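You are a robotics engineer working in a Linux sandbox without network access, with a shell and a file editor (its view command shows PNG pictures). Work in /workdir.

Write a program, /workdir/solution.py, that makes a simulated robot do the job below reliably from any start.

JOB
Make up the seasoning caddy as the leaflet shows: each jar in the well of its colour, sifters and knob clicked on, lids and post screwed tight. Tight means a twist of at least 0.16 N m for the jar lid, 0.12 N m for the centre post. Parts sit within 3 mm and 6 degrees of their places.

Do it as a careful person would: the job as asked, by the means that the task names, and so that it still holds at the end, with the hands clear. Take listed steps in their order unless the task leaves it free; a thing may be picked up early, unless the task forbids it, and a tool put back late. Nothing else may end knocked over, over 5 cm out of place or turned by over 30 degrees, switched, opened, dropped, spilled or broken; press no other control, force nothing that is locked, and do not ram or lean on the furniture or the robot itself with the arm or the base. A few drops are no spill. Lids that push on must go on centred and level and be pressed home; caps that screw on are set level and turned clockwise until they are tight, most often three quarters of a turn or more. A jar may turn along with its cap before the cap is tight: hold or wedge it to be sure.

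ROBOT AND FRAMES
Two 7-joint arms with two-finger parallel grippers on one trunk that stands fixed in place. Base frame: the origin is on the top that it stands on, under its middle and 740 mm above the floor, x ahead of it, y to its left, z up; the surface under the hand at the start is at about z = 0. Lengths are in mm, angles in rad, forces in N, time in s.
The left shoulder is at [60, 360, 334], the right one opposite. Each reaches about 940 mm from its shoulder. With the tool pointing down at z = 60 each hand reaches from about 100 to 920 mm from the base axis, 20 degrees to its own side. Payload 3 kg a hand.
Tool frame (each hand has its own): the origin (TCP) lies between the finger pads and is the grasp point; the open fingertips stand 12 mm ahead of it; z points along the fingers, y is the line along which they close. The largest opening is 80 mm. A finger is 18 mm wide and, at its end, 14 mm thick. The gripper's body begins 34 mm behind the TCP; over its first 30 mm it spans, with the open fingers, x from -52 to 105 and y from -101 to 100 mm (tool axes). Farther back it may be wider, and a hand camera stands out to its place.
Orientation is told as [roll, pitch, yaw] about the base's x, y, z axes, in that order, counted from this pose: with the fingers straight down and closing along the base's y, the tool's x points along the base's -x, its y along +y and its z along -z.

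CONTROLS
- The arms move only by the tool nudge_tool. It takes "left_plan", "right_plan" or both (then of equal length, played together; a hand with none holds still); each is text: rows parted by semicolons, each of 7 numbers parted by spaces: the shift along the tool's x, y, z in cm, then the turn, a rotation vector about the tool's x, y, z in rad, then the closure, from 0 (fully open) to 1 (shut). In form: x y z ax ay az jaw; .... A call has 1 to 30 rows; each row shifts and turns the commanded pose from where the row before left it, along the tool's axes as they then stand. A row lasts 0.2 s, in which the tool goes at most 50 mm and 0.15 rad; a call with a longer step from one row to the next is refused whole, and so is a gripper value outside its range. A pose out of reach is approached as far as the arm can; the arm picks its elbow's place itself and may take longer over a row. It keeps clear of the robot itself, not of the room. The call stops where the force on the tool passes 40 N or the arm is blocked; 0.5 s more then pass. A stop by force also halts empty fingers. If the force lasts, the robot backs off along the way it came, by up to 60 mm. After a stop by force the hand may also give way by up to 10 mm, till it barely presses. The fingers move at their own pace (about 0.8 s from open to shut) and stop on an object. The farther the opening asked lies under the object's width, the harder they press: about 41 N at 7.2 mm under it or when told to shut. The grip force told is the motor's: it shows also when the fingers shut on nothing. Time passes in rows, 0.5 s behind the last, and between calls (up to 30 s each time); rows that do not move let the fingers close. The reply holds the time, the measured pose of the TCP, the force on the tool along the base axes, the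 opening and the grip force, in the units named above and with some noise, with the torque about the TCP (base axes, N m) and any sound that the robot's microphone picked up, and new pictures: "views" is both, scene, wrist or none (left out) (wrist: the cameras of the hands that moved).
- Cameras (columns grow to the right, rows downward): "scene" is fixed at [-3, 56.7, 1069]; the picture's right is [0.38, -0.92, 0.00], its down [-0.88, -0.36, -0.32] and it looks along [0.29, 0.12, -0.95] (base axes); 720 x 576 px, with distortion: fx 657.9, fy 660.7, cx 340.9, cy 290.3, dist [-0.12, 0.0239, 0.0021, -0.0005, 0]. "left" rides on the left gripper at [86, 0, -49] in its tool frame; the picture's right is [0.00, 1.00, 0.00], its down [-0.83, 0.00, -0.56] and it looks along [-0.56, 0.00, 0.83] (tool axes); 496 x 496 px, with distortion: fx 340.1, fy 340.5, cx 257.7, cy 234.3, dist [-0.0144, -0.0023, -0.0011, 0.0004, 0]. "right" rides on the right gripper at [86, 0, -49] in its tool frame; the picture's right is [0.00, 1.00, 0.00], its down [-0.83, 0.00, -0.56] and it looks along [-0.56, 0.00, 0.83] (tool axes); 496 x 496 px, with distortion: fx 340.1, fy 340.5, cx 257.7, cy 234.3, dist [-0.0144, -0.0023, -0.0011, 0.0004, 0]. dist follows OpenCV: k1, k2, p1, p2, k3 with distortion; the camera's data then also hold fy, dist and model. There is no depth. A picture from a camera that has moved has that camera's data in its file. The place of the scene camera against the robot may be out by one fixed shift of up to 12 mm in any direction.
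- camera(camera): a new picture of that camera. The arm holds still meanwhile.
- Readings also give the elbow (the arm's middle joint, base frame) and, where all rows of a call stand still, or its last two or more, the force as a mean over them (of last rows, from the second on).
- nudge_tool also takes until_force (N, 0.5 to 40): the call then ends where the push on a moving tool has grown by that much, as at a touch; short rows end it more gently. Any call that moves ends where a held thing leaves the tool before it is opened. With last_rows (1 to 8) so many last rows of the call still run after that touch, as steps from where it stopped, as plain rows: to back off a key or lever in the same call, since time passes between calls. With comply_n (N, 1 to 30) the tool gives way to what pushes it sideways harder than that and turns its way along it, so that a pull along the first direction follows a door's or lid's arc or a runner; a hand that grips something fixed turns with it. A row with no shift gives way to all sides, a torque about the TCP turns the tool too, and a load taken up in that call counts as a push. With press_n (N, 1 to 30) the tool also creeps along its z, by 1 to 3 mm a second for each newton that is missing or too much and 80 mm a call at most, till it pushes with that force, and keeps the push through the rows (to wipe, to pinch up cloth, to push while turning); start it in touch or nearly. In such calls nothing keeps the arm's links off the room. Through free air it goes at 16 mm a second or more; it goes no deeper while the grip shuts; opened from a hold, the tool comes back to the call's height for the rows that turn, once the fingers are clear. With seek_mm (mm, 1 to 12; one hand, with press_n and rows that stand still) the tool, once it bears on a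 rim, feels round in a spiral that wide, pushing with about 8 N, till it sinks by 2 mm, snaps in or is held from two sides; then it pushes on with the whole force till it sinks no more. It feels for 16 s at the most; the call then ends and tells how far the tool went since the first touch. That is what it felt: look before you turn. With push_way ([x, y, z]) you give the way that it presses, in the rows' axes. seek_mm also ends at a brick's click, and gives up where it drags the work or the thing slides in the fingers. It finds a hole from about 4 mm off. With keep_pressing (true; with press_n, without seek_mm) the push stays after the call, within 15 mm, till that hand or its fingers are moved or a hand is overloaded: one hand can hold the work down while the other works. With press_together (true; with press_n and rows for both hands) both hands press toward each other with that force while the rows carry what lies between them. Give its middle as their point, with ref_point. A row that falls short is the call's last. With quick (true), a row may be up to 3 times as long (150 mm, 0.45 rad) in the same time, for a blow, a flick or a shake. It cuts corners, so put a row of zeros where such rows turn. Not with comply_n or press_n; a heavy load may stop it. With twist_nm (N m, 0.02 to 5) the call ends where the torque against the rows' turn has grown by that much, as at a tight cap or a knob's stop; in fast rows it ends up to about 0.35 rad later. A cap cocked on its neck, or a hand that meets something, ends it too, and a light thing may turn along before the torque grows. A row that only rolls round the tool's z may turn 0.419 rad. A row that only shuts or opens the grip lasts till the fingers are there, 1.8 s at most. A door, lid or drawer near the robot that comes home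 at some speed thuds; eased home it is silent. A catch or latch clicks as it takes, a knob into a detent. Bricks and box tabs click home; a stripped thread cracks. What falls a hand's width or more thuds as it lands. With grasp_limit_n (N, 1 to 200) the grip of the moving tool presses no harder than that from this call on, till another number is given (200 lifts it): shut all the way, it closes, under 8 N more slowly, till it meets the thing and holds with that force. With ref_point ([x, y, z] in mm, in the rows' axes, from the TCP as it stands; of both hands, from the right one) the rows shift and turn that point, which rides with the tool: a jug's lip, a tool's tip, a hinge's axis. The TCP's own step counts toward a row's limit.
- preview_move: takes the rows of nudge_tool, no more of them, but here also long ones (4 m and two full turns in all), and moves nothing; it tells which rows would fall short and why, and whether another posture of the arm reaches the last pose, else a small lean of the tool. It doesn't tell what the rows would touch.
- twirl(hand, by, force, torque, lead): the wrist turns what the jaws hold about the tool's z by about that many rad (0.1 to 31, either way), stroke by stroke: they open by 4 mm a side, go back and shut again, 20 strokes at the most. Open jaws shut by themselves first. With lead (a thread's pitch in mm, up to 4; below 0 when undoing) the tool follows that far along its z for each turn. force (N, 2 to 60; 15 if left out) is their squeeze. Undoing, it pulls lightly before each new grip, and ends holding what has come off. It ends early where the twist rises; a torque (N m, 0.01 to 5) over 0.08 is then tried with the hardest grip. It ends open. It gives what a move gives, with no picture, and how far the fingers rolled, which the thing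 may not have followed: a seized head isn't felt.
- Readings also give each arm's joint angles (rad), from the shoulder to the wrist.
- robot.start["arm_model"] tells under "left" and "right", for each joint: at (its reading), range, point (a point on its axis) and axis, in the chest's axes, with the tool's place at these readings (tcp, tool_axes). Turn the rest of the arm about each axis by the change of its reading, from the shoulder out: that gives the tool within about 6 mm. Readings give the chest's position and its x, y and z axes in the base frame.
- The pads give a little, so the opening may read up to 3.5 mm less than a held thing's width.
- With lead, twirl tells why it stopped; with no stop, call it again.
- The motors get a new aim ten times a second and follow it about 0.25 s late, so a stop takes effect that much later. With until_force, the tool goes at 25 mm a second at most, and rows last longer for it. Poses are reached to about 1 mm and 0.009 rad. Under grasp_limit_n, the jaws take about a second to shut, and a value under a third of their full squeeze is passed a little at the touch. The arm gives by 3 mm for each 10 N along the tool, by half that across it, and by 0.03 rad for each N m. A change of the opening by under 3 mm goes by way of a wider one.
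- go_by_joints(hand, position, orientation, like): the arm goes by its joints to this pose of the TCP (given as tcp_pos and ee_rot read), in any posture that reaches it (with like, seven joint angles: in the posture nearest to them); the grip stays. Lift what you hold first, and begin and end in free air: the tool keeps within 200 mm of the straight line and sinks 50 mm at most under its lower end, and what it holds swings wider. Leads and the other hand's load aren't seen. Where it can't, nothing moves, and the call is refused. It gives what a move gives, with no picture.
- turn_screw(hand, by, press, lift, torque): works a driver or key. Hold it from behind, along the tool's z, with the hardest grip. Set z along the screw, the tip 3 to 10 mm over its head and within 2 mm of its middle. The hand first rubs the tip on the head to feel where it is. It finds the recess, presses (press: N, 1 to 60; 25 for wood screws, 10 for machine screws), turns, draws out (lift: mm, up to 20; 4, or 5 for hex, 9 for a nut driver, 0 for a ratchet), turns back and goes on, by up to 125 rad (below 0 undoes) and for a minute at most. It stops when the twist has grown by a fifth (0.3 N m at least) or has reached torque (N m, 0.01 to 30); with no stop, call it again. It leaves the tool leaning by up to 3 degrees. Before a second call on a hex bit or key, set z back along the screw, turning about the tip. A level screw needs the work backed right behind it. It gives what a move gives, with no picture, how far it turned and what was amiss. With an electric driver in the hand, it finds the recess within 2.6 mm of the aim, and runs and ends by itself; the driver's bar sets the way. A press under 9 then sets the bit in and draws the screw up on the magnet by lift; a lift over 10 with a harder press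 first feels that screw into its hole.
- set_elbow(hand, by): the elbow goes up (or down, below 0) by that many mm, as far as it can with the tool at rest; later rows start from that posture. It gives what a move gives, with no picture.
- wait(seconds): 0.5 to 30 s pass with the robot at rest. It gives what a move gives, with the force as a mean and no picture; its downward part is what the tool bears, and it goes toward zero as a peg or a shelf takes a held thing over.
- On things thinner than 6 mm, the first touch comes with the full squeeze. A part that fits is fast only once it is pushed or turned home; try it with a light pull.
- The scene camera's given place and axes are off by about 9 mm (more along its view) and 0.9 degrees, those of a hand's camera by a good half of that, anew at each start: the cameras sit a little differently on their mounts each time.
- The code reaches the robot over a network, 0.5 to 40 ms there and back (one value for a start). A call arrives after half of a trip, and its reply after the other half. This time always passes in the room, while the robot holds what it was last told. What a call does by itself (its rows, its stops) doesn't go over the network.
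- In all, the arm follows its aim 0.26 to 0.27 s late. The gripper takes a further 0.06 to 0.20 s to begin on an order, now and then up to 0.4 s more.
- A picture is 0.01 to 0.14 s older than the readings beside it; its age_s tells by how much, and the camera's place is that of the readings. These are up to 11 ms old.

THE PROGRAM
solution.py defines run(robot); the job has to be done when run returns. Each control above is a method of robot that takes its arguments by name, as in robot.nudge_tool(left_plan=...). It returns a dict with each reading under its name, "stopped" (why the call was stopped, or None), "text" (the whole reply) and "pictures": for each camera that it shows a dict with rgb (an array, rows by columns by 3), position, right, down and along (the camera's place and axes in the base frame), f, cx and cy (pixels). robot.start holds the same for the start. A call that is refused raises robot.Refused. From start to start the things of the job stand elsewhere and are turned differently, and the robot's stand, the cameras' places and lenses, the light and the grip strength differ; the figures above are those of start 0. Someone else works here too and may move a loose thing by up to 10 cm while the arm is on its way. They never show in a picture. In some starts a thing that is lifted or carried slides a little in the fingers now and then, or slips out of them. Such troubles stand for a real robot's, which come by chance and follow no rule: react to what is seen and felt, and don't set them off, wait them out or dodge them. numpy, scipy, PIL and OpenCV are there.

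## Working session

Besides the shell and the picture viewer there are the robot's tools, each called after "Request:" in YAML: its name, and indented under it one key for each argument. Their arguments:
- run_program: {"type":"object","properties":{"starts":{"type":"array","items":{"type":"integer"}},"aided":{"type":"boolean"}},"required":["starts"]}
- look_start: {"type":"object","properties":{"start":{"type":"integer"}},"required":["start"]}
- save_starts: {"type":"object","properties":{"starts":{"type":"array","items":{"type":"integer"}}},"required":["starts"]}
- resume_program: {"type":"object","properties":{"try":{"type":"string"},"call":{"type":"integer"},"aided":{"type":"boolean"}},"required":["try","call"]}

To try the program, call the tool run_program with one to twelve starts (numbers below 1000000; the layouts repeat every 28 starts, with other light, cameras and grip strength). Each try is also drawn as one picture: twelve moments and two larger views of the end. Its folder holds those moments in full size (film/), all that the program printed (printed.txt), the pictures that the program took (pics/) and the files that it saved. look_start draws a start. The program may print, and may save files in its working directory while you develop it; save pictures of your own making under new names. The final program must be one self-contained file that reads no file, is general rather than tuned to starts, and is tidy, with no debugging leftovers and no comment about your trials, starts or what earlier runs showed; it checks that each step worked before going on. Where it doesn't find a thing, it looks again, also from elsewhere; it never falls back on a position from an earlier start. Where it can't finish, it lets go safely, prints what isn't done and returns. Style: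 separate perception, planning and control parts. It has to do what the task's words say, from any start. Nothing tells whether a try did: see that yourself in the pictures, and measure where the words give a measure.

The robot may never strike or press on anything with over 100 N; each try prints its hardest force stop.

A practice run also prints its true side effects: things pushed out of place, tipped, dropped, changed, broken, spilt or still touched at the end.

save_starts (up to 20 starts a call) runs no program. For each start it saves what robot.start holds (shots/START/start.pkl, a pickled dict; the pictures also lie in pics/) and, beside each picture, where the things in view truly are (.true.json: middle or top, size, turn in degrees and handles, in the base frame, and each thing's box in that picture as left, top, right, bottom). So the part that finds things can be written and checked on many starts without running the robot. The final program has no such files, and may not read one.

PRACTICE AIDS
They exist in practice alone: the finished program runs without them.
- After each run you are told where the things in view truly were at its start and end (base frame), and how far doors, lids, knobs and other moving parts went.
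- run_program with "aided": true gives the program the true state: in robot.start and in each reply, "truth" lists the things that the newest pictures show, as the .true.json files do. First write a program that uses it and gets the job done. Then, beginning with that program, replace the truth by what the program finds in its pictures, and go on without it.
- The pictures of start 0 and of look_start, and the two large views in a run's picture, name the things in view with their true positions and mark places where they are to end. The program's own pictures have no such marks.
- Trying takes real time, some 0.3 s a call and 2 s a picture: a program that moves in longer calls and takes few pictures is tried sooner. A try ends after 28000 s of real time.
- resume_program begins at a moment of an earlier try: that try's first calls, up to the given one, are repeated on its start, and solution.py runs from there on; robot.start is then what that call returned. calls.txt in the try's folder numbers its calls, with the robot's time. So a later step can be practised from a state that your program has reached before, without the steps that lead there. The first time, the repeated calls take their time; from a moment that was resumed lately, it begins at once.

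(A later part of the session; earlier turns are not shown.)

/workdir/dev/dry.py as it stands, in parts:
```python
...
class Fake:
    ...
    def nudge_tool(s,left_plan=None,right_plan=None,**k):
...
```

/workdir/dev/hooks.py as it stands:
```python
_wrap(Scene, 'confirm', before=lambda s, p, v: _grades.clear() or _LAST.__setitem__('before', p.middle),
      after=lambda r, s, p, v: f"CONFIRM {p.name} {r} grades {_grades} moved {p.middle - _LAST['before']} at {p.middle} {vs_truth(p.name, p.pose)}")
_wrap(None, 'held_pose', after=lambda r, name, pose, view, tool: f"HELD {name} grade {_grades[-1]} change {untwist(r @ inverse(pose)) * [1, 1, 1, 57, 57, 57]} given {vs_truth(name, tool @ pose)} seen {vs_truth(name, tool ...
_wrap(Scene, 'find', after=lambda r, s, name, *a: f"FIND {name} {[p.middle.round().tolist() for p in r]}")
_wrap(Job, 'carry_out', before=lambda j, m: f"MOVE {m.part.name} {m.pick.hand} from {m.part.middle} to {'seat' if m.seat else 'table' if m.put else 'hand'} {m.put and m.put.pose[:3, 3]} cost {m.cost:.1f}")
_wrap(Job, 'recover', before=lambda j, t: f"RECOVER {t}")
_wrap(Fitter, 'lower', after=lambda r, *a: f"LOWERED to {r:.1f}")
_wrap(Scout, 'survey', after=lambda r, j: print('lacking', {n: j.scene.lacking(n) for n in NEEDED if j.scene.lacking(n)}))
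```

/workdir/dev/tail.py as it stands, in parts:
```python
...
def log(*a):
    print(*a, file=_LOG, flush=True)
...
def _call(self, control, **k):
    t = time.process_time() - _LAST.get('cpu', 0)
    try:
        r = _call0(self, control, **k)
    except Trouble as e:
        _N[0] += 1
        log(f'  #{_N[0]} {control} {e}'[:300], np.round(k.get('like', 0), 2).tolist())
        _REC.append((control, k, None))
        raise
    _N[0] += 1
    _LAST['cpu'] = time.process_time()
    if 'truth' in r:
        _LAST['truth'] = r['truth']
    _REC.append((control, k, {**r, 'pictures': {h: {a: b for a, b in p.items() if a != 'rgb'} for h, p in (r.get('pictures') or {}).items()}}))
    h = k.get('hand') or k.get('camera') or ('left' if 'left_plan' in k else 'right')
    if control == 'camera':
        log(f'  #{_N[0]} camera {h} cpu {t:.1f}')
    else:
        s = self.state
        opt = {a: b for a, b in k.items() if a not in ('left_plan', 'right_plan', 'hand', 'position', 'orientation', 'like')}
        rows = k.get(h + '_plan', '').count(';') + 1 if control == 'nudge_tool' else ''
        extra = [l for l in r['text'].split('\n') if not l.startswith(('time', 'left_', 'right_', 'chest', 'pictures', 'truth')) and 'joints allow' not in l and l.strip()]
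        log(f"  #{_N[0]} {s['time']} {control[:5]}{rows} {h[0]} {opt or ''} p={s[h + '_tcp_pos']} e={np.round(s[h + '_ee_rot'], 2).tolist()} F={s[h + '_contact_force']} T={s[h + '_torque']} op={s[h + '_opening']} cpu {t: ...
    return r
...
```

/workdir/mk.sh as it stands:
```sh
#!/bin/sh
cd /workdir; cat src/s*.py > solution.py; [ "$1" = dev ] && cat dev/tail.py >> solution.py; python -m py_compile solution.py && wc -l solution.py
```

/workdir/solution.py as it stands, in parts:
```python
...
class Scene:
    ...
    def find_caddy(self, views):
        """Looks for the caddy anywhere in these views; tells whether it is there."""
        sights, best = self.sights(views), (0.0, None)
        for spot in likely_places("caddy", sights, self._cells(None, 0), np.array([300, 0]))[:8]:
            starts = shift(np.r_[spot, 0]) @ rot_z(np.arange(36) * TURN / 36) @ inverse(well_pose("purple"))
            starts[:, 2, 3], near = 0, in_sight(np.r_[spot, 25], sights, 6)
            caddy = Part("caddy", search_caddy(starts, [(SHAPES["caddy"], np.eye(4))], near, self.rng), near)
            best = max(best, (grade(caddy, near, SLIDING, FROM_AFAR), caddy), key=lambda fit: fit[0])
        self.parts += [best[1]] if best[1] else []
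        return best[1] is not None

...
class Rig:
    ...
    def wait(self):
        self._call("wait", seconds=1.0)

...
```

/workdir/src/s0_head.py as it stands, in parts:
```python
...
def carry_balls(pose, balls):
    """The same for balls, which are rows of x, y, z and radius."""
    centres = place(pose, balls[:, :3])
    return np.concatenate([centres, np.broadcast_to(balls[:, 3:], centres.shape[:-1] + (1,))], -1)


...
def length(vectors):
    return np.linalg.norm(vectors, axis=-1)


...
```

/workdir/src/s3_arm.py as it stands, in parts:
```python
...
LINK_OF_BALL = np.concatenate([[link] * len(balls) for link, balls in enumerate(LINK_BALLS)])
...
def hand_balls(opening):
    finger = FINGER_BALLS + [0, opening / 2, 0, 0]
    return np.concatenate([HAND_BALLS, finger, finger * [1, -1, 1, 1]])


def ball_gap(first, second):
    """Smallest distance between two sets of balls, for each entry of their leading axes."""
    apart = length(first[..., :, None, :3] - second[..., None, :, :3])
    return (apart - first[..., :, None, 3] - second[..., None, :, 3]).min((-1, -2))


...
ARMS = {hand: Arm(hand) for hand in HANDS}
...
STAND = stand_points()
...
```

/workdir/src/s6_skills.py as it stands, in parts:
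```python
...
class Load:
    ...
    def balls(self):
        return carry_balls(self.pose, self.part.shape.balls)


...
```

```bash
cd /workdir; python - <<'E'
from dev.ed import sub
sub('dev/tail.py',"'pictures', 'truth'))","'pictures', 'truth', 'head pan', 'stops so far'))")
sub('dev/tail.py',"extra = [l for l in","extra = [l.replace('the force on the tool ', 'force ').replace(' by as much as was asked', '')[:90] for l in")
E
cat > lg.sh <<'E'
#!/bin/sh
# lg.sh run from to : log lines between two call numbers
awk -v a=$2 -v b=$3 '{ if ($1 ~ /^#/) n=substr($1,2)+0; if (n>=a && n<=b) print }' /workdir/runs/$1/log.txt | sed 's/ head pan, tilt: [^]]*]//; s/ stops so far: [0-9]*, the hardest at [0-9]* N//; s/cpu 0\.[0-9]//; s/, /,/g; s/-0\.0\([],]\)/0\1/g; s/\([[,]\)0\.0\([],]\)/\10\2/g' | cut -c1-${4:-200}
E
chmod +x lg.sh; L=runs/016_start12/log.txt; grep -v "^  #" $L | grep -v "^HELD" | cut -c1-170 | sed -n 10,110p
```

```text
ADVANCE jar at call 62
MOVE purple jar left from [397.9 471.5  55.6] to seat [389.7 267.   10. ] cost 3.5
CONFIRM purple jar True grades [0.59, 0.16, 0.58, 0.54, 0.02, 0.48] moved [ 0.2  0.3 -0.1] at [398.1 471.8  55.5] err [ 0.1 -0.2 -0.5] tilt 0:0
CONFIRM caddy True grades [0.61, 0.74] moved [0.1 0.1 0.1] at [329.6 227.7  20.1] err [ 0.6 -0.3  0.1] tilt 0:0
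LOWERED to -0.2
ADVANCE jar at call 76
MOVE red jar left from [409.7 642.4  55.6] to seat [257.7 231.2  10.1] cost 4.2
CONFIRM red jar True grades [0.49, 0.29, 0.36, 0.53, 0.3, 0.47] moved [ 0.2 -0.   0. ] at [409.9 642.3  55.6] err [-0.1 -0.7 -0.4] tilt 0:0
CONFIRM caddy True grades [0.6, 0.74] moved [-0. -0.  0.] at [329.5 227.6  20.2] err [ 0.5 -0.4  0.2] tilt 0:0
LOWERED to -0.0
ADVANCE jar at call 91
MOVE blue jar left from [257.8 407.6  55.6] to seat [310.7 297.1  10.2] cost 8.7
CONFIRM blue jar True grades [0.37, 0.43, 0.46, 0.34] moved [-0.6  1.5 -0.1] at [257.2 409.1  55.4] err [ 0.2 -0.9 -0.6] tilt 0:0
RECOVER there is no way for the left arm
LOWERED to -0.2
ADVANCE jar at call 111
MOVE blue jar left from [284.  584.   55.7] to seat [310.7 297.1  10.2] cost 4.9
CONFIRM blue jar True grades [0.51, 0.45] moved [-0.3 -0.4 -0.1] at [283.7 583.6  55.6] err [-0.3 -0.4 -0.4] tilt 0:0
CONFIRM caddy True grades [0.44, 0.73] moved [ 0.   0.  -0.1] at [329.6 227.6  20.1] err [ 0.6 -0.4  0.1] tilt 0:0
LOWERED to -0.4
ADVANCE jar at call 125
MOVE yellow jar left from [ 73.3 490.9  47.7] to table [108. 704.   0.] cost 7.9
CONFIRM yellow jar True grades [0.09, 0.15, 0.41, 0.39] moved [-1.9 -2.3 -0. ] at [ 71.4 488.6  47.7] err [ 0.4 -0.4 -0.3] tilt 0:0
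RECOVER the yellow jar lies otherwise than it seemed from afar
ADVANCE jar at call 129
MOVE yellow jar left from [ 71.4 488.6  47.7] to table [108. 704.   0.] cost 7.4
CONFIRM yellow jar True grades [0.4, 0.35, 0.4, 0.37] moved [0.1 0.1 0. ] at [ 71.5 488.7  47.7] err [ 0.5 -0.3 -0.3] tilt 0:0
LOWERED to 0.7
ADVANCE jar at call 142
MOVE yellow jar left from [108.  704.   47.7] to seat [304.  160.3  10.1] cost 3.6
CONFIRM yellow jar True grades [0.13, 0.31] moved [-3.9 -0.7 -0. ] at [104.1 703.3  47.7] err [ 0.1 -0.7 -0.3] tilt 0:0
CONFIRM caddy True grades [0.56, 0.59] moved [-0.3  0.   0. ] at [329.3 227.7  20.1] err [ 0.3 -0.3  0.1] tilt 0:0
LOWERED to 0.1
ADVANCE jar at call 160
MOVE green jar left from [163.1 428.   47.6] to table [284. 584.   8.] cost 8.6
CONFIRM green jar True grades [0.45, 0.38, 0.48, 0.45] moved [-0.1  0.9  0. ] at [163.  428.8  47.6] err [ 0.  -0.2 -0.4] tilt 0:0
LOWERED to -0.1
ADVANCE jar at call 176
MOVE green jar left from [284.  584.   55.7] to seat [385.3 182.5  10.1] cost 4.1
CONFIRM green jar True grades [0.52, 0.42] moved [-0.6 -0.5 -0.1] at [283.4 583.5  55.6] err [ 0.4  0.5 -0.4] tilt 0:0
CONFIRM caddy True grades [0.47, 0.58] moved [-0.1  0.   0. ] at [329.2 227.7  20.1] err [ 0.2 -0.3  0.1] tilt 0:0
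LOWERED to 0.0
ADVANCE sifter at call 193
MOVE sifter left from [368.2  19.7  12.3] to seat [385.3 182.6  99.1] cost 2.4
CONFIRM sifter True grades [0.62, 0.63, 0.78, 0.78] moved [-0.1  0.2  0. ] at [368.1  19.8  12.3] err [ 0.1 -0.2 -0.7] tilt 0:0
CONFIRM green jar True grades [0.42] moved [-0.9  0.5 -0. ] at [384.4 183.1  57.8] err [-0.6 -0.9 -0.2] tilt 0:0
LOWERED to -0.6
ADVANCE sifter at call 209
MOVE sifter left from [344.1 -65.8  12.3] to seat [389.5 267.1  99.1] cost 3.0
CONFIRM sifter True grades [0.68, 0.65, 0.8, 0.8] moved [-0.1  0.5 -0. ] at [344.  -65.3  12.3] err [ 0.  -0.3 -0.7] tilt 0:0
CONFIRM purple jar True grades [0.49] moved [-0.4  0.4 -0. ] at [389.  267.5  57.8] err [ 0.   0.5 -0.2] tilt 0:0
LOWERED to -0.2
ADVANCE sifter at call 224
MOVE sifter right from [486.3 -52.2   4.3] to seat [303.6 160.4  99.1] cost 3.1
CONFIRM sifter True grades [0.59, 0.59, 0.69, 0.7] moved [ 0.4  0.5 -0. ] at [486.7 -51.6   4.3] err [ 0.7  0.4 -0.7] tilt 0:0
CONFIRM yellow jar True grades [0.53] moved [-0.3 -0.6 -0. ] at [303.3 159.9  57.8] err [ 0.3 -0.1 -0.2] tilt 0:0
LOWERED to -0.8
ADVANCE sifter at call 243
MOVE sifter left from [ 289.6 -289.2    4.3] to table [ 372. -152.    8.] cost 3.7
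CONFIRM sifter False grades [-1.01, -1.01] moved [0. 0. 0.] at [ 289.6 -289.2    4.3] err [-61.4  16.8   0.3] tilt 0:0
RECOVER the sifter is not where it was
ADVANCE sifter at call 251
FIND sifter [[354.0, -307.0, 4.0]]
ADVANCE sifter at call 255
MOVE sifter left from [ 198.  -296.6    4.3] to table [ 364. -168.    8.] cost 3.9
CONFIRM sifter True grades [0.61, 0.61, 0.66, 0.64] moved [-0.4  0.8  0. ] at [ 197.5 -295.8    4.3] err [-0.5  0.2 -0.7] tilt 0:0
RECOVER the sifter is not where it was
ADVANCE sifter at call 262
FIND sifter [[198.0, -296.0, 4.0]]
ADVANCE sifter at call 270
MOVE sifter right from [ 353.9 -307.1    4.3] to table [ 372. -112.    8.] cost 4.1
CONFIRM sifter True grades [0.64, 0.64, 0.66, 0.67] moved [0.2 0.  0. ] at [ 354.1 -307.1    4.3] err [ 0.1 -0.1 -0.7] tilt 0:0
LOWERED to 0.1
ADVANCE sifter at call 285
MOVE sifter right from [ 372.  -112.    12.3] to seat [257.3 231.3  99.1] cost 2.4
CONFIRM sifter True grades [0.7, 0.7] moved [ 1.7 -1.3 -0. ] at [ 373.7 -113.3   12.3] err [ 0.7 -0.3 -0.7] tilt 0:0
CONFIRM red jar True grades [0.55] moved [ 0.5 -1.5 -0. ] at [257.7 229.8  57.8] err [-0.3 -1.2 -0.2] tilt 0:0
LOWERED to -0.6
ADVANCE sifter at call 298
MOVE sifter left from [ 198.4 -295.6    4.3] to table [ 364. -168.    8.] cost 4.5
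CONFIRM sifter True grades [0.65, 0.64, 0.66, 0.66] moved [-0.7 -0.5  0. ] at [ 197.7 -296.2    4.3] err [-0.3 -0.2 -0.7] tilt 0:0
RECOVER the sifter is not where it was
ADVANCE sifter at call 310
FIND sifter [[198.0, -296.0, 4.0]]
ADVANCE sifter at call 319
MOVE sifter left from [ 197.7 -296.     4.3] to table [ 364. -168.    8.] cost 4.5
CONFIRM sifter True grades [0.62, 0.63, 0.7, 0.7] moved [-0. -0.  0.] at [ 197.7 -296.     4.3] err [-0.3 -0.  -0.7] tilt 0:0
LOWERED to -0.2
ADVANCE sifter at call 336
MOVE sifter right from [ 364.  -168.    12.3] to seat [310.3 297.2  99.1] cost 3.6
CONFIRM sifter True grades [0.51, 0.5] moved [ 0.1 -0.7 -0. ] at [ 364.1 -168.7   12.3] err [ 0.1 -0.7 -0.7] tilt 0:0
CONFIRM blue jar True grades [0.46] moved [ 0.2 -0.9 -0. ] at [310.5 296.3  57.8] err [-0.5  0.3 -0.2] tilt 0:0
LOWERED to -0.7
ADVANCE lid at call 356
MOVE lid right from [ 416.1 -290.7   10.3] to seat [257.7 229.8  89.1] cost 3.0
CONFIRM lid True grades [0.51, 0.51, 0.69, 0.69] moved [ 0.2  0.3 -0.1] at [ 416.3 -290.5   10.3] err [ 0.3 -0.5 -0.7] tilt 0:0
CONFIRM sifter True grades [0.45] moved [0.6 0.4 0. ] at [258.3 230.2 103.4] err [ 0.3 -0.8  0.4] tilt 0:0
LOWERED to 0.2
ADVANCE lid at call 393
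MOVE lid right from [224.3 -74.9  18.3] to seat [384.4 183.1  89.1] cost 3.1
CONFIRM lid True grades [0.65, 0.22, 0.6, 0.7, 0.05, 0.66] moved [ 0.   0.3 -0. ] at [224.3 -74.6  18.3] err [ 0.3 -0.6 -0.7] tilt 0:0
```

```bash
cd /workdir; python - <<'E'
from dev.rec import *
r=rec('016_start9')
for n in (295,296,297,437):
    rep=r['rec'][n-1][2]
    if n==295:print(rep['text'][:1800])
    print(n,[t for t in rep.get('truth',[]) if 'lid' in t['name']][:1])
for n in (456,457,461,462):print(r['rec'][n-1][2]['left_joint angles'])
E
cat runs/016_start9/calls.txt | sed -n 290,297p | cut -c1-200
```

```text
time: 589.8
left_tcp_pos: [119.1, 694.7, 469.6]
left_ee_rot: [0.0, 0.0, 1.398]
left_contact_force: [0.5, 0.6, 0.1]
left_torque: [0.01, -0.01, -0.05]
left_opening: 53.4
left_gripper_force: 0.0
left_joint angles: [-1.354, -0.693, -0.03, 2.356, -0.019, 1.477, 0.021]
left_elbow: [26.0, 225.8, 630.2]
right_tcp_pos: [287.9, 140.4, 101.3]
right_ee_rot: [0.026, -0.002, 2.122]
right_contact_force: [-1.1, 0.1, 0.6]
right_torque: [0.0, 0.04, 0.04]
right_opening: 46.3
right_gripper_force: 33.9
right_joint angles: [1.166, 0.389, -0.024, 2.208, 0.047, 0.565, -1.018]
right_elbow: [138.0, -178.9, 594.3]
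right joints allow a turn about the tool's z of: [3.665, -3.316]
chest position: [-0.0, 0.1, 333.9]
chest axes: [[1.0, 0.0, 0.0], [0.0, 1.0, 0.0], [0.0, 0.0, 1.0]]
head pan, tilt: [0.398, 1.162]
stops so far: 1, the hardest at 40 N
stopped in row 18 (right hand): the torque grew by the amount asked; the commanded pose is now the measured one
295 [{'name': 'jar lid', 'centre': [288.0, 140.0, 100.0], 'size': [47.0, 47.0, 21.0], 'yaw': -63.0, 'tilt': 1, 'foot_top_z': [89.0, 111.0]}]
296 [{'name': 'jar lid', 'centre': [288.0, 141.0, 100.0], 'size': [47.0, 47.0, 21.0], 'yaw': -63.0, 'tilt': 0, 'foot_top_z': [90.0, 111.0]}]
297 [{'name': 'jar lid', 'centre': [288.0, 141.0, 100.0], 'size': [47.0, 47.0, 21.0], 'yaw': -63.0, 'tilt': 0, 'foot_top_z': [90.0, 111.0]}]
437 [{'name': 'jar lid', 'centre': [288.0, 141.0, 100.0], 'size': [47.0, 47.0, 21.0], 'yaw': -63.0, 'tilt': 0, 'foot_top_z': [90.0, 111.0]}]
[-0.243, -0.579, 1.042, 3.0, 0.874, 0.661, -1.613]
[-0.138, -0.508, 0.904, 3.016, 0.752, 0.593, -2.129]
[-0.44, -0.866, 1.304, 2.965, 1.173, 0.92, 0.499]
[-0.056, -0.468, 0.798, 3.026, 0.663, 0.557, -1.977]
290 582.4 s nudge_tool
291 583.1 s nudge_tool
292 584.8 s nudge_tool
293 589.8 s nudge_tool
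294 590.8 s nudge_tool
295 592.3 s nudge_tool
296 597.5 s go_by_joints
297 598.6 s go_by_joints
```

```bash
cd /workdir; ./lg.sh 016_start12 257 262; ./lg.sh 016_start12 305 310;  ./lg.sh 016_start12 324 330; ./lg.sh 016_start12 93 102; grep -c "stopped in row" runs/016_start12/log.txt; grep "nudge.*twist_nm" runs/016_start12/log.txt | sed 's/ head pan, tilt: [^]]*]//' | cut -c1-200 | head -24
```

```text
  #257 545.5 go_by l  p=[200.9,-285.9,68.4] e=[0,0.2,1.26] F=[0.8,0.3,0] T=[0.03,0.01,-0.01] op=52.3 
  #258 camera left 
CONFIRM sifter True grades [0.61,0.61,0.66,0.64] moved [-0.4  0.8  0. ] at [ 197.5 -295.8    4.3] err [-0.5  0.2 -0.7] tilt 0:0
  #259 546.8 nudge14 l {'until_force': 5} p=[200.7,-286.4,66.4] e=[0,0.2,1.26] F=[-0.8,0.8,0.6] T=[0,0.0,-0.01] op=52.3  left hand out of reach,approached as far as the arm can: row 2 (row 2: the arm 
  #260 548.2 nudge1 l  p=[200.3,-286.4,65.6] e=[0,0.2,1.26] F=[0.6,0.6,0.5] T=[0.02,0.02,-0.02] op=0.0 
  #261 549.3 nudge1 l  p=[200.3,-286.4,65.5] e=[0,0.2,1.26] F=[-0.4,-0.5,0] T=[0,0.03,-0.02] op=53.1 
  #262 550.9 nudge5 l  p=[204.8,-276.5,119.8] e=[0,0.2,1.26] F=[0.5,-0.5,-0.5] T=[0.03,0.01,0.03] op=53.1 
RECOVER the sifter is not where it was
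ADVANCE sifter at call 262
  #305 637.3 go_by l  p=[202.2,-285.0,68.4] e=[0,-0.2,-1.85] F=[0.7,0,-0.1] T=[0.01,0.01,0.02] op=53.1 
  #306 camera left 
CONFIRM sifter True grades [0.65,0.64,0.66,0.66] moved [-0.7 -0.5  0. ] at [ 197.7 -296.2    4.3] err [-0.3 -0.2 -0.7] tilt 0:0
  #307 639.7 nudge15 l {'until_force': 5} p=[200.9,-285.5,67.5] e=[0,-0.2,-1.85] F=[0.2,-0.3,0.1] T=[0,0.01,0.01] op=53.1  left hand out of reach,approached as far as the arm can: row 4 (row 4: the ar
  #308 641.0 nudge1 l  p=[200.9,-285.5,67.4] e=[0,-0.2,-1.85] F=[0.2,-0.3,-0.1] T=[0.03,0,-0.01] op=0.3 
  #309 642.2 nudge1 l  p=[200.8,-285.5,67.3] e=[0,-0.2,-1.85] F=[-0.5,0.2,0.2] T=[0.03,0.01,-0.03] op=52.6 
  #310 643.8 nudge5 l  p=[204.1,-274.9,120.5] e=[0,-0.2,-1.85] F=[0.2,-0.5,1.0] T=[0.01,0.02,0.03] op=52.6 
RECOVER the sifter is not where it was
ADVANCE sifter at call 310
  #324 camera left 
CONFIRM sifter True grades [0.62,0.63,0.7,0.7] moved [-0. -0.  0.] at [ 197.7 -296.     4.3] err [-0.3 -0.  -0.7] tilt 0:0
  #325 676.4 nudge14 l {'until_force': 5} p=[198.3,-296.1,14.0] e=[0,-0.21,-2.02] F=[-0.1,-0.4,-0.1] T=[0.03,-0.04,-0.02] op=52.6 
  #326 677.9 nudge1 l  p=[198.2,-296.2,14.0] e=[0,-0.21,-2.02] F=[-0.3,-0.3,0.6] T=[-0.01,-0.02,0] op=37.3 
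  #327 camera left 
HELD sifter grade 0.48 change [ 0.1 -0.  -0.4 -0.1 -0.2  0. ] given err [ 0.1 -0.3 -0.7] tilt 0:0 seen err [ 0.2 -0.1 -0.3] tilt 0:0
  #328 679.6 nudge4 l  p=[198.4,-296.4,57.1] e=[0,-0.21,-2.02] F=[-0.2,-0.7,0.6] T=[0.03,-0.02,-0.01] op=37.3 
  #329 681.5 go_by l  p=[363.8,-167.8,344.8] e=[0,-0.2,-1.04] F=[-0.2,0,0.3] T=[0,-0.01,-0.02] op=37.3 
  #330 683.1 go_by l  p=[364.2,-167.1,64.4] e=[0,-0.2,-1.04] F=[-0.4,-0.3,0.1] T=[0.01,-0.01,-0.04] op=37.3 
  #93 215.1 go_by l  p=[297.4,476.1,177.3] e=[-0.11,1.2,0.2] F=[1.0,-0.1,0.1] T=[0.02,-0.01,-0.01] op=58.6 
  #94 217.4 go_by l  p=[279.6,408.5,128.3] e=[0,0.4,0.05] F=[0.3,-0.2,-0.3] T=[0.01,0,0.0] op=58.6 
  #95 camera left 
CONFIRM blue jar True grades [0.37,0.43,0.46,0.34] moved [-0.6  1.5 -0.1] at [257.2 409.1  55.4] err [ 0.2 -0.9 -0.6] tilt 0:0
  #96 221.5 nudge16 l {'until_force': 5} p=[256.7,409.6,78.2] e=[0,0.4,0.02] F=[-0.1,-0.3,0.2] T=[-0.04,0.01,-0.01] op=58.6 
  #97 223.0 nudge1 l  p=[256.7,409.6,78.2] e=[0,0.4,0.03] F=[-0.6,-0.9,0] T=[0.02,0.02,-0.02] op=43.7 
  #98 camera left 
HELD blue jar grade 0.47 change [-0.2 -0.1 -0.1  0.1 -0.1  0. ] given err [ 0.2 -0.3 -0.6] tilt 0:0 seen err [ 0.4 -0.4 -0.6] tilt 0:0
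  #99 224.6 nudge4 l  p=[256.1,409.2,119.6] e=[0,0.4,0.03] F=[-0.1,-0.7,-0.2] T=[0.01,0,-0.03] op=43.7 
RECOVER there is no way for the left arm
  #100 234.2 wait r {'seconds': 1.0} p=[120.1,-694.3,469.5] e=[0,0.0,-1.39] F=[-0.1,0,-0.4] T=[-0.01,0.01,0] op=80.1 cpu 8.1
  #101 245.2 go_by l  p=[303.3,449.4,124.4] e=[0.6,0.76,0.72] F=[0.2,-0.3,-1.0] T=[0.01,-0.02,-0.02] op=43.7 cpu 9.3
  #102 246.9 go_by l  p=[266.4,363.9,145.4] e=[-0.26,1.16,0.59] F=[0.9,0.1,-0.5] T=[-0.01,-0.01,-0.03] op=43.7 
27
  #371 758.4 nudge4 r {'twist_nm': 0.24, 'press_n': 4} p=[258.6, 230.3, 109.1] e=[-0.0, 0.0, -0.71] F=[0.4, -0.7, 4.3] T=[-0.13, 0.01, 0.04] op=45.4 cpu 0.0
  #376 770.8 nudge29 r {'twist_nm': 0.24, 'press_n': 4} p=[257.9, 231.2, 105.2] e=[0.01, 0.01, -0.72] F=[-3.1, 0.2, 2.7] T=[0.07, 0.06, 0.02] op=46.0 cpu 0.1
  #381 783.6 nudge29 r {'twist_nm': 0.24, 'press_n': 4} p=[257.3, 231.7, 105.3] e=[0.01, 0.02, -0.71] F=[0.6, 2.1, 4.7] T=[0.34, -0.08, 0.03] op=45.9 cpu 0.2
  #386 796.2 nudge29 r {'twist_nm': 0.24, 'press_n': 4} p=[256.4, 231.2, 103.2] e=[0.03, 0.03, -0.71] F=[0.1, 5.0, 3.2] T=[0.18, 0.12, 0.03] op=46.1 cpu 0.2
  #391 806.4 nudge29 r {'twist_nm': 0.24, 'press_n': 4} p=[258.1, 230.1, 101.1] e=[0.03, 0.03, 0.85] F=[0.8, -1.8, 0.7] T=[-0.06, -0.02, -0.02] op=45.9 cpu 0.2 stopped in row 15 (right hand): the torq
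  #407 839.1 nudge17 r {'twist_nm': 0.24, 'press_n': 4} p=[385.3, 184.6, 108.2] e=[0.0, -0.0, -1.07] F=[0.1, -4.7, 4.8] T=[-0.22, 0.02, 0.0] op=46.2 cpu 0.1
  #412 852.1 nudge29 r {'twist_nm': 0.24, 'press_n': 4} p=[386.0, 184.1, 104.8] e=[-0.01, -0.0, -1.07] F=[0.3, -1.6, 3.5] T=[0.01, 0.02, 0.06] op=45.7 cpu 0.2
  #417 865.0 nudge28 r {'twist_nm': 0.24, 'press_n': 4} p=[385.2, 183.2, 101.2] e=[-0.02, -0.0, -0.97] F=[2.3, -1.7, 4.9] T=[-0.13, -0.09, 0.03] op=45.7 cpu 0.2
  #422 872.4 nudge29 r {'twist_nm': 0.24, 'press_n': 4} p=[385.1, 183.5, 100.4] e=[-0.01, -0.01, 1.84] F=[0.9, -0.2, 0.4] T=[-0.02, -0.05, -0.01] op=46.0 cpu 0.2 stopped in row 3 (right hand): the tor
  #442 914.8 nudge29 l {'twist_nm': 0.24, 'press_n': 4} p=[390.1, 265.7, 107.4] e=[-0.0, 0.0, -1.8] F=[-1.1, 1.3, 3.1] T=[-0.01, 0.09, 0.02] op=46.3 cpu 0.2
  #447 927.6 nudge29 l {'twist_nm': 0.24, 'press_n': 4} p=[389.6, 265.6, 104.6] e=[-0.0, 0.0, -1.8] F=[-1.2, 0.6, 4.2] T=[-0.01, 0.03, 0.01] op=45.5 cpu 0.2
  #452 938.7 nudge29 l {'twist_nm': 0.24, 'press_n': 4} p=[389.8, 267.3, 102.2] e=[-0.01, 0.0, -0.86] F=[0.0, -0.6, 0.7] T=[0.02, -0.02, 0.02] op=46.4 cpu 0.2 stopped in row 21 (left hand): the torque
  #470 978.2 nudge27 r {'twist_nm': 0.24, 'press_n': 4} p=[304.7, 158.2, 107.1] e=[0.0, 0.0, -0.98] F=[-0.7, 1.9, 4.0] T=[0.16, 0.04, 0.01] op=45.6 cpu 0.2
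  #475 991.0 nudge29 r {'twist_nm': 0.24, 'press_n': 4} p=[303.9, 159.6, 103.6] e=[-0.0, -0.0, -0.98] F=[1.2, 0.9, 4.6] T=[0.01, -0.04, 0.07] op=46.2 cpu 0.1
  #480 1002.2 nudge29 r {'twist_nm': 0.24, 'press_n': 4} p=[303.9, 160.4, 100.5] e=[0.0, -0.01, -0.21] F=[0.9, 0.5, 0.4] T=[0.03, 0.02, -0.01] op=45.5 cpu 0.1 stopped in row 22 (right hand): the torqu
  #518 1078.4 nudge24 r {'twist_nm': 0.24, 'press_n': 4} p=[311.3, 296.1, 107.8] e=[-0.0, -0.0, 2.32] F=[0.0, 2.6, 2.6] T=[0.13, 0.04, 0.04] op=46.5 cpu 0.1
  #523 1090.6 nudge29 r {'twist_nm': 0.24, 'press_n': 4} p=[311.2, 296.5, 103.5] e=[0.0, 0.0, 2.11] F=[0.2, 1.8, 4.8] T=[0.03, 0.0, 0.02] op=46.2 cpu 0.1
  #528 1101.6 nudge29 r {'twist_nm': 0.24, 'press_n': 4} p=[311.0, 297.0, 100.1] e=[0.0, -0.0, 2.99] F=[0.1, -0.7, 1.7] T=[-0.02, -0.05, -0.02] op=46.0 cpu 0.1 stopped in row 22 (right hand): the torq
  #548 1137.5 nudge14 l {'twist_nm': 0.19, 'press_n': 4} p=[328.2, 228.3, 142.7] e=[0.0, -0.01, 2.74] F=[-5.2, -0.2, 6.0] T=[0.23, -0.04, 0.04] op=21.0 cpu 0.1
  #553 1149.8 nudge29 l {'twist_nm': 0.19, 'press_n': 4} p=[328.6, 228.3, 141.6] e=[0.0, -0.02, 2.73] F=[-6.7, 2.4, 7.0] T=[0.32, -0.05, -0.03] op=20.9 cpu 0.2
  #558 1161.7 nudge29 l {'twist_nm': 0.19, 'press_n': 4} p=[329.2, 227.9, 140.2] e=[0.0, -0.02, 2.74] F=[-1.7, 1.3, 3.6] T=[0.0, 0.01, 0.0] op=21.0 cpu 0.1
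```

```bash
cd /workdir; python - <<'E'
from dev.rec import *
r=rec('016_start12')
for n in (259,307):
    rep=r['rec'][n-1][2]
    print([l for l in rep['text'].split('\n') if 'reach' in l],rep['stopped'],[k for k in rep if not k.startswith(('left','right'))])
    q=np.array(rep['left_joint angles']);q2=np.array(rep['right_joint angles']);print(q,q2)
    links,tool=ARMS['left'].balls(q);hb=carry_balls(tool,hand_balls(53));o,t2=ARMS['right'].balls(q2)
    print('links',ball_gap(links,o),'hand',ball_gap(hb,o),'stand',(cKDTree(STAND).query(hb[:,:3])[0]-hb[:,3]).min(),(cKDTree(STAND).query(links[:,:3])[0]-links[:,3])[10:].min())
    d=length(links[:,None,:3]-o[None,:,:3])-links[:,None,3]-o[None,:,3];i,j=np.unravel_index(d.argmin(),d.shape);print(LINK_OF_BALL[i],links[i],LINK_OF_BALL[j],o[j])
E
cat dev/j1.py
```

```text
["left hand out of reach, approached as far as the arm can: row 2 (row 2: the arm would meet the robot's body; short by 4.0 mm and 0.0 rad)"] None ['stopped', 'text', 'time', 'chest position', 'chest axes', 'truth', 'pictures']
[ 0.84  0.76  0.5   1.88 -0.49  0.46 -3.39] [-1.35 -0.69 -0.03  2.35 -0.02  1.48  0.02]
links 32.55290684161719 hand 38.56037659437084 stand 38.1892304531787 88.27749928137072
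5 [ 215.97 -239.05  306.63   45.  ] 1 [ 138.13 -342.79  334.     55.  ]
["left hand out of reach, approached as far as the arm can: row 4 (row 4: the arm would meet the robot's body; short by 5.0 mm and 0.0 rad)"] None ['stopped', 'text', 'time', 'chest position', 'chest axes', 'truth', 'pictures']
[ 1.2   0.67  0.15  1.9   0.03  0.4  -0.56] [-1.35 -0.69 -0.03  2.35 -0.02  1.48  0.02]
links 31.610152436313086 hand 43.51357874857226 stand 36.31073776265726 88.44430012105548
5 [ 214.21 -238.46  308.27   45.  ] 1 [ 138.11 -342.71  334.     55.  ]
from dev.rec import *
A=[];R=[]
for f in glob.glob('runs/01[3-9]_*/rec.pkl')+glob.glob('runs/0[2-9]*/rec.pkl'):
    r=rec(f.split('/')[1]);st=r['start']
    for c,k,rep in r['rec']:
        if c=='go_by_joints':
            h=k['hand'];q0=np.array(st[h+'_joint angles']);q=np.array(k['like'])
            (A if rep else R).append((h,q0,q,np.array(rep[h+'_joint angles']) if rep else None,f))
        if rep and 'left_tcp_pos' in rep:st=rep
def feats(h,q0,q):
    P=np.linspace(q0,q,15);links,tool=ARMS[h].balls(P);hand=carry_balls(tool,hand_balls(80))
    t=tool[:,:3,3];d=unit(t[-1]-t[0]);off=length((t-t[0])-((t-t[0])@d)[:,None]*d).max();sink=min(t[0,2],t[-1,2])-t[:,2].min()
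    return np.array([ball_gap(hand,links[:,LINK_OF_BALL<=1]).min(),ball_gap(links[:,LINK_OF_BALL>=4],links[:,LINK_OF_BALL<=1]).min(),ball_gap(hand,links[:,(LINK_OF_BALL>=2)&(LINK_OF_BALL<=4)]).min(),off,sink])
Q=np.array([a[2] for a in A]);print(len(A),len(R));print(np.percentile(Q,[0,1,99,100],0));print('like dev',np.percentile([abs(a[2]-a[3]).max() for a in A],[50,90,99,100]))
F=np.array([feats(*a[:3]) for a in A]);print(np.percentile(F,[0,1,5,99,100],0));seen=set()
for h,q0,q,_,f in R:
    if tuple(q) in seen:continue
    seen.add(tuple(q));print(f[5:16],h[0],q0,q,feats(h,q0,q).round())
def cam(h,q0,q):
    links,tool=ARMS[h].balls(np.linspace(q0,q,15));return ball_gap(carry_balls(tool,HAND_BALLS[-3:]),links[:,(LINK_OF_BALL>=2)&(LINK_OF_BALL<=4)]).min()
print('acc',np.sort([cam(*a[:3]) for a in A])[:14].round());print('ref',np.round([cam(*a[:3]) for a in R]))
for a in A:
    if a[2][5]<0.12:print(a[0][0],a[2][3:],round(cam(a[0],a[2],a[2])),end=' | ')
```

```bash
cd /workdir; cat > dev/x1.py <<'E'
import numpy as np, pickle
def run(robot):
    def n(rows,**k):
        r=robot.nudge_tool(right_plan="; ".join(rows),**k);return r
    yaw=lambda r:[t['yaw'] for t in r.get('truth',[]) if 'lid' in t['name'] and abs(t['centre'][0]-288)<8]
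    r=n(["0 0 0 0 0 0.1 1"]*11+["0 0 0 0 0 0 1"]*2);print(r['right_ee_rot'],r['right_torque'],yaw(r))
    for i in range(34):
        r=n(["0 0 0 0 0 0.06 1"]+["0 0 0 0 0 0 1"]*3)
        T=[r['right_torque'][2]]+[robot.wait(seconds=0.5)['right_torque'][2] for _ in range(2)]
        print(i,r['right_ee_rot'][2],round(np.mean(T),3),r['right_contact_force'],r['right_tcp_pos'][2],yaw(r),r.get('heard',''),r['stopped'] or '')
        if r.get('heard'):break
    print([ (t['name'],t['yaw']) for t in r['truth']])
E
cp dev/x1.py solution.py
```

```text
(no output)
```

Request:
resume_program:
  try: "016_start9"
  call: 292
  aided: true

```text
start 9: the program ran to its end; ended at 693 s after 103 calls; force stops 0; side effects: caddy lid0 is still touched; picture: runs/017_start9/film.png
truly, at the start (base frame, mm): caddy base middle [310.0, 210.0, 20.0], turned -90.0 degrees; paprika jar middle [401.0, 469.0, 56.0], turned 71.0 degrees; turmeric jar middle [318.0, 614.0, 56.0], turned 123.0 degrees; oregano jar middle [106.0, 121.0, 48.0], turned -100.0 degrees; garlic jar middle [266.0, 712.0, 48.0], turned -43.0 degrees; pepper jar middle [326.0, 514.0, 56.0], turned -179.0 degrees; sifter middle [286.0, -289.0, 5.0], turned -112.0 degrees; jar lid middle [568.0, -52.0, 11.0], turned -50.0 degrees; sifter middle [325.0, -20.0, 13.0], turned 136.0 degrees; jar lid middle [265.0, -193.0, 19.0], turned 174.0 degrees; sifter middle [416.0, 27.0, 13.0], turned -91.0 degrees; jar lid middle [300.0, -113.0, 19.0], turned -71.0 degrees; sifter middle [67.0, -121.0, 5.0], turned -74.0 degrees; jar lid middle [218.0, 7.0, 19.0], turned -115.0 degrees; sifter middle [68.0, -187.0, 5.0], turned 74.0 degrees; jar lid middle [362.0, -234.0, 19.0], turned -14.0 degrees
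truly, at the end (base frame, mm): caddy base middle [312.0, 210.0, 20.0], turned -89.0 degrees; paprika jar middle [240.0, 209.0, 58.0], turned 1.0 degrees; turmeric jar middle [289.0, 140.0, 59.0], turned -107.0 degrees; oregano jar middle [371.0, 167.0, 58.0], turned -124.0 degrees; garlic jar middle [370.0, 253.0, 58.0], turned 126.0 degrees; pepper jar middle [289.0, 279.0, 58.0], turned 108.0 degrees; sifter middle [371.0, 167.0, 103.0], turned -21.0 degrees; jar lid middle [287.0, 141.0, 102.0], turned 23.0 degrees; jar lid middle [265.0, -193.0, 19.0], turned 174.0 degrees; sifter middle [240.0, 209.0, 103.0], turned -72.0 degrees; jar lid middle [300.0, -113.0, 19.0], turned -71.0 degrees; sifter middle [290.0, 279.0, 104.0], turned 76.0 degrees; jar lid middle [218.0, 7.0, 19.0], turned -115.0 degrees; sifter middle [370.0, 253.0, 103.0], turned 86.0 degrees; jar lid middle [362.0, -234.0, 19.0], turned -14.0 degrees; centre post middle [394.0, 619.0, 77.0], turned -31.0 degrees
[0.019, 0.03, 2.775] [-0.25, 0.1, -0.04] [140.0]
0 2.71 0.01 [-2.8, -0.7, 8.3] 105.0 [136.0]  
1 2.651 0.033 [-3.4, -0.8, 7.4] 104.9 [133.0]  
2 2.592 0.053 [-3.4, -1.9, 7.5] 104.9 [130.0]  
3 2.525 0.027 [-2.8, -1.9, 6.9] 104.9 [126.0]  
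4 2.473 0.02 [-4.8, -1.6, 6.4] 104.7 [123.0]  
5 2.409 0.047 [-3.4, -1.3, 7.0] 104.8 [119.0]  
6 2.348 0.037 [-3.3, -1.6, 6.3] 104.7 [116.0]  
7 2.288 0.013 [-4.1, -0.5, 7.4] 104.7 [112.0]  
8 2.229 0.043 [-3.9, -1.4, 6.5] 104.8 [109.0]  
9 2.171 0.02 [-1.5, 0.8, 6.2] 104.8 [106.0]  
10 2.11 0.037 [-2.4, -0.4, 6.2] 104.8 [102.0]  
11 2.053 0.013 [-2.1, -0.1, 5.8] 104.9 [99.0]  
12 1.994 0.013 [-3.6, -1.0, 6.7] 105.0 [96.0]  
13 1.93 0.04 [-2.2, 0.2, 6.0] 104.9 [92.0]  
14 1.873 0.007 [-3.0, -1.4, 6.9] 104.9 [89.0]  
15 1.807 0.023 [-4.6, -0.7, 6.1] 104.9 [85.0]  
16 1.75 0.057 [-2.7, -0.2, 6.1] 104.9 [82.0]  
17 1.691 0.027 [-1.7, 0.7, 6.2] 104.9 [78.0]  
18 1.629 0.053 [-3.2, 0.9, 7.0] 104.9 [75.0]  
19 1.573 0.033 [-5.3, 1.2, 6.6] 104.9 [72.0]  
20 1.511 0.027 [-4.3, 1.1, 8.4] 104.9 [68.0]  
21 1.449 0.04 [-2.7, 0.0, 8.2] 105.0 [64.0]  
22 1.395 0.023 [-4.3, 1.6, 5.3] 104.9 [61.0]  
23 1.333 0.05 [-4.4, 1.6, 5.5] 104.9 [58.0]  
24 1.269 0.007 [-3.7, 1.0, 5.5] 104.8 [54.0]  
25 1.21 0.03 [-4.5, 3.1, 4.7] 104.9 [51.0]  
26 1.152 0.043 [-4.4, 1.6, 5.4] 104.8 [48.0]  
27 1.091 0.04 [-4.8, 2.4, 4.7] 104.8 [44.0]  
28 1.03 0.017 [-4.1, 2.8, 3.5] 104.8 [41.0]  
29 0.965 0.03 [-4.2, 1.9, 5.0] 104.6 [37.0]  
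30 0.911 0.03 [-3.9, 1.6, 5.7] 104.6 [34.0]  
31 0.853 0.013 [-2.7, 1.8, 5.1] 104.5 [31.0]  
32 0.791 0.023 [-2.8, 2.3, 3.3] 104.5 [27.0]  
33 0.726 0.06 [-1.9, 1.3, 6.4] 104.4 [23.0]  
[('caddy base', -89.0), ('paprika jar', 1.0), ('turmeric jar', -108.0), ('oregano jar', -124.0), ('garlic jar', 126.0), ('pepper jar', 108.0), ('sifter', -21.0), ('jar lid', 23.0), ('sifter', 148.0), ('jar lid', 174.0), ('sifter', -72.0), ('jar lid', -71.0), ('sifter', 76.0), ('jar lid', -115.0), ('sifter', 86.0), ('jar lid', -14.0)]
```

```bash
cd /workdir; cat > dev/x1.py <<'E'
import numpy as np, pickle
def run(robot):
    def n(rows,**k):
        r=robot.nudge_tool(right_plan="; ".join(rows),**k);return r
    yaw=lambda r:[(t['yaw'],t['centre'][2]) for t in r.get('truth',[]) if ('lid' in t['name'] or 'turm' in t['name']) and abs(t['centre'][0]-288)<8 and t['centre'][2]>50]
    def back(a):
        n(["0 0 0 0 0 0 0.28"]);n([f"0 0 0 0 0 {-a/10} 0.28"]*10);n(["0 0 0 0 0 0 1"])
    for k in range(4):
        r=n(["0 0 0 0 0 0.05 1"]*30,twist_nm=0.08,press_n=3);a=1.5
        if not r['stopped']:r=n(["0 0 0 0 0 0.05 1"]*28,twist_nm=0.08,press_n=3);a=2.9
        print(r['right_ee_rot'],r['right_torque'],r['right_tcp_pos'],yaw(r),r['stopped'])
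        if r['stopped']:back(1.5);break
        back(a)
    for i in range(30):
        r=n(["0 0 0 0 0 0.03 1"]+["0 0 0 0 0 0 1"]*3)
        T=[r['right_torque'][2]]+[robot.wait(seconds=0.5)['right_torque'][2] for _ in range(2)]
        print(i,r['right_ee_rot'][2],np.round(T,2),r['right_tcp_pos'][2],yaw(r),r.get('heard',''),r['stopped'] or '')
        if r.get('heard'):break
E
cp dev/x1.py solution.py
```

```text
(no output)
```

Request:
resume_program:
  try: "016_start9"
  call: 292
  aided: true

```text
start 9: the program ran to its end; ended at 725 s after 104 calls; force stops 0; side effects: caddy lid0 is still touched; picture: runs/018_start9/film.png
truly, at the start (base frame, mm): caddy base middle [310.0, 210.0, 20.0], turned -90.0 degrees; paprika jar middle [401.0, 469.0, 56.0], turned 71.0 degrees; turmeric jar middle [318.0, 614.0, 56.0], turned 123.0 degrees; oregano jar middle [106.0, 121.0, 48.0], turned -100.0 degrees; garlic jar middle [266.0, 712.0, 48.0], turned -43.0 degrees; pepper jar middle [326.0, 514.0, 56.0], turned -179.0 degrees; sifter middle [286.0, -289.0, 5.0], turned -112.0 degrees; jar lid middle [568.0, -52.0, 11.0], turned -50.0 degrees; sifter middle [325.0, -20.0, 13.0], turned 136.0 degrees; jar lid middle [265.0, -193.0, 19.0], turned 174.0 degrees; sifter middle [416.0, 27.0, 13.0], turned -91.0 degrees; jar lid middle [300.0, -113.0, 19.0], turned -71.0 degrees; sifter middle [67.0, -121.0, 5.0], turned -74.0 degrees; jar lid middle [218.0, 7.0, 19.0], turned -115.0 degrees; sifter middle [68.0, -187.0, 5.0], turned 74.0 degrees; jar lid middle [362.0, -234.0, 19.0], turned -14.0 degrees
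truly, at the end (base frame, mm): caddy base middle [311.0, 209.0, 20.0], turned -90.0 degrees; paprika jar middle [239.0, 209.0, 58.0], turned 0.0 degrees; turmeric jar middle [288.0, 141.0, 59.0], turned -111.0 degrees; oregano jar middle [369.0, 167.0, 58.0], turned -125.0 degrees; garlic jar middle [369.0, 253.0, 58.0], turned 126.0 degrees; pepper jar middle [289.0, 278.0, 58.0], turned 108.0 degrees; sifter middle [369.0, 167.0, 103.0], turned -22.0 degrees; jar lid middle [287.0, 140.0, 101.0], turned -105.0 degrees; jar lid middle [265.0, -193.0, 19.0], turned 174.0 degrees; sifter middle [239.0, 209.0, 103.0], turned -73.0 degrees; jar lid middle [300.0, -113.0, 19.0], turned -71.0 degrees; sifter middle [289.0, 278.0, 104.0], turned 75.0 degrees; jar lid middle [218.0, 7.0, 19.0], turned -115.0 degrees; sifter middle [369.0, 253.0, 103.0], turned 86.0 degrees; jar lid middle [362.0, -234.0, 19.0], turned -14.0 degrees; centre post middle [394.0, 619.0, 77.0], turned -31.0 degrees
[-0.011, 0.012, 0.972] [0.16, 0.63, 0.0] [286.3, 140.9, 104.9] [(-108.0, 59.0), (37.0, 103.0)] None
[-0.017, 0.005, 0.977] [0.31, 0.43, 0.06] [287.0, 140.6, 102.6] [(-108.0, 59.0), (-43.0, 102.0)] None
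[0.025, 0.007, -2.627] [0.02, -0.01, -0.03] [287.2, 138.6, 101.2] [(-108.0, 58.0), (-54.0, 101.0)] stopped in row 5 (right hand): the torque grew by the amount asked; the commanded pose is now the measured one
0 -1.157 [0.04 0.01 0.02] 101.9 [(-108.0, 58.0), (-56.0, 101.0)]  
1 -1.181 [0.03 0.04 0.02] 101.8 [(-108.0, 58.0), (-57.0, 101.0)]  
2 -1.213 [0.01 0.02 0.04] 101.7 [(-108.0, 58.0), (-59.0, 101.0)]  
3 -1.245 [0.01 0.   0.01] 101.6 [(-108.0, 58.0), (-61.0, 101.0)]  
4 -1.277 [0.02 0.01 0.04] 101.7 [(-109.0, 58.0), (-62.0, 101.0)]  
5 -1.302 [0.04 0.02 0.01] 101.7 [(-109.0, 58.0), (-64.0, 101.0)]  
6 -1.339 [ 0.03 -0.02 -0.01] 101.7 [(-109.0, 58.0), (-66.0, 101.0)]  
7 -1.365 [0.03 0.03 0.01] 101.7 [(-109.0, 58.0), (-67.0, 101.0)]  
8 -1.396 [ 0.03  0.   -0.02] 101.8 [(-109.0, 59.0), (-69.0, 101.0)]  
9 -1.422 [0.01 0.03 0.04] 102.0 [(-109.0, 59.0), (-71.0, 101.0)]  
10 -1.452 [0.01 0.01 0.04] 101.8 [(-109.0, 59.0), (-72.0, 101.0)]  
11 -1.483 [0.06 0.05 0.05] 101.8 [(-109.0, 59.0), (-74.0, 101.0)]  
12 -1.52 [0.06 0.05 0.06] 101.8 [(-109.0, 59.0), (-76.0, 101.0)]  
13 -1.55 [0.05 0.04 0.04] 101.8 [(-109.0, 59.0), (-78.0, 101.0)]  
14 -1.576 [0.01 0.04 0.04] 101.7 [(-109.0, 58.0), (-80.0, 101.0)]  
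15 -1.602 [0.05 0.   0.05] 101.7 [(-109.0, 59.0), (-81.0, 101.0)]  
16 -1.639 [0.02 0.02 0.04] 101.8 [(-109.0, 59.0), (-83.0, 101.0)]  
17 -1.663 [-0.01  0.06  0.05] 101.8 [(-109.0, 59.0), (-85.0, 101.0)]  
18 -1.7 [0.08 0.04 0.07] 101.6 [(-109.0, 59.0), (-87.0, 101.0)]  
19 -1.73 [0.06 0.04 0.  ] 101.5 [(-109.0, 59.0), (-88.0, 101.0)]  
20 -1.754 [ 0.03 -0.03  0.01] 101.5 [(-109.0, 59.0), (-90.0, 101.0)]  
21 -1.784 [0.04 0.03 0.04] 101.5 [(-109.0, 59.0), (-91.0, 101.0)]  
22 -1.813 [0.   0.   0.05] 101.4 [(-108.0, 59.0), (-93.0, 101.0)]  
23 -1.845 [0.01 0.04 0.04] 101.4 [(-108.0, 59.0), (-95.0, 101.0)]  
24 -1.875 [-0.02  0.05  0.02] 101.5 [(-108.0, 59.0), (-97.0, 101.0)]  
25 -1.903 [ 0.01 -0.01  0.  ] 101.5 [(-108.0, 59.0), (-98.0, 101.0)]  
26 -1.937 [0.06 0.01 0.01] 101.5 [(-109.0, 59.0), (-100.0, 101.0)]  
27 -1.963 [0.05 0.02 0.01] 101.6 [(-109.0, 59.0), (-102.0, 101.0)]  
28 -1.993 [0.08 0.04 0.03] 101.6 [(-110.0, 59.0), (-103.0, 101.0)]  
29 -2.025 [0.08 0.12 0.11] 101.4 [(-111.0, 59.0), (-105.0, 101.0)]
```

```bash
cd /workdir; python - <<'E'
s=open('dev/x1.py').read()
s=s.replace("0.08","0.13").replace('''n(["0 0 0 0 0 0 0.28"]);n([f"0 0 0 0 0 {-a/10} 0.28"]*10);n(["0 0 0 0 0 0 1"])''','''print('  open',yaw(n(["0 0 0 0 0 0 0.28"])));r=n([f"0 0 0 0 0 {-a/10} 0.28"]*10);print('  back',yaw(r),r['right_tcp_pos'],r['right_contact_force']);print('  shut',yaw(n(["0 0 0 0 0 0 1"])))''').replace("range(30)","range(36)").replace("print(i,r['right_ee_rot'][2],np.round(T,2),r['right_tcp_pos'][2],","print(r['right_ee_rot'][2],np.round(np.mean(T),2),")
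open('dev/x1.py','w').write(s)
E
cp dev/x1.py solution.py
```

```text
(no output)
```

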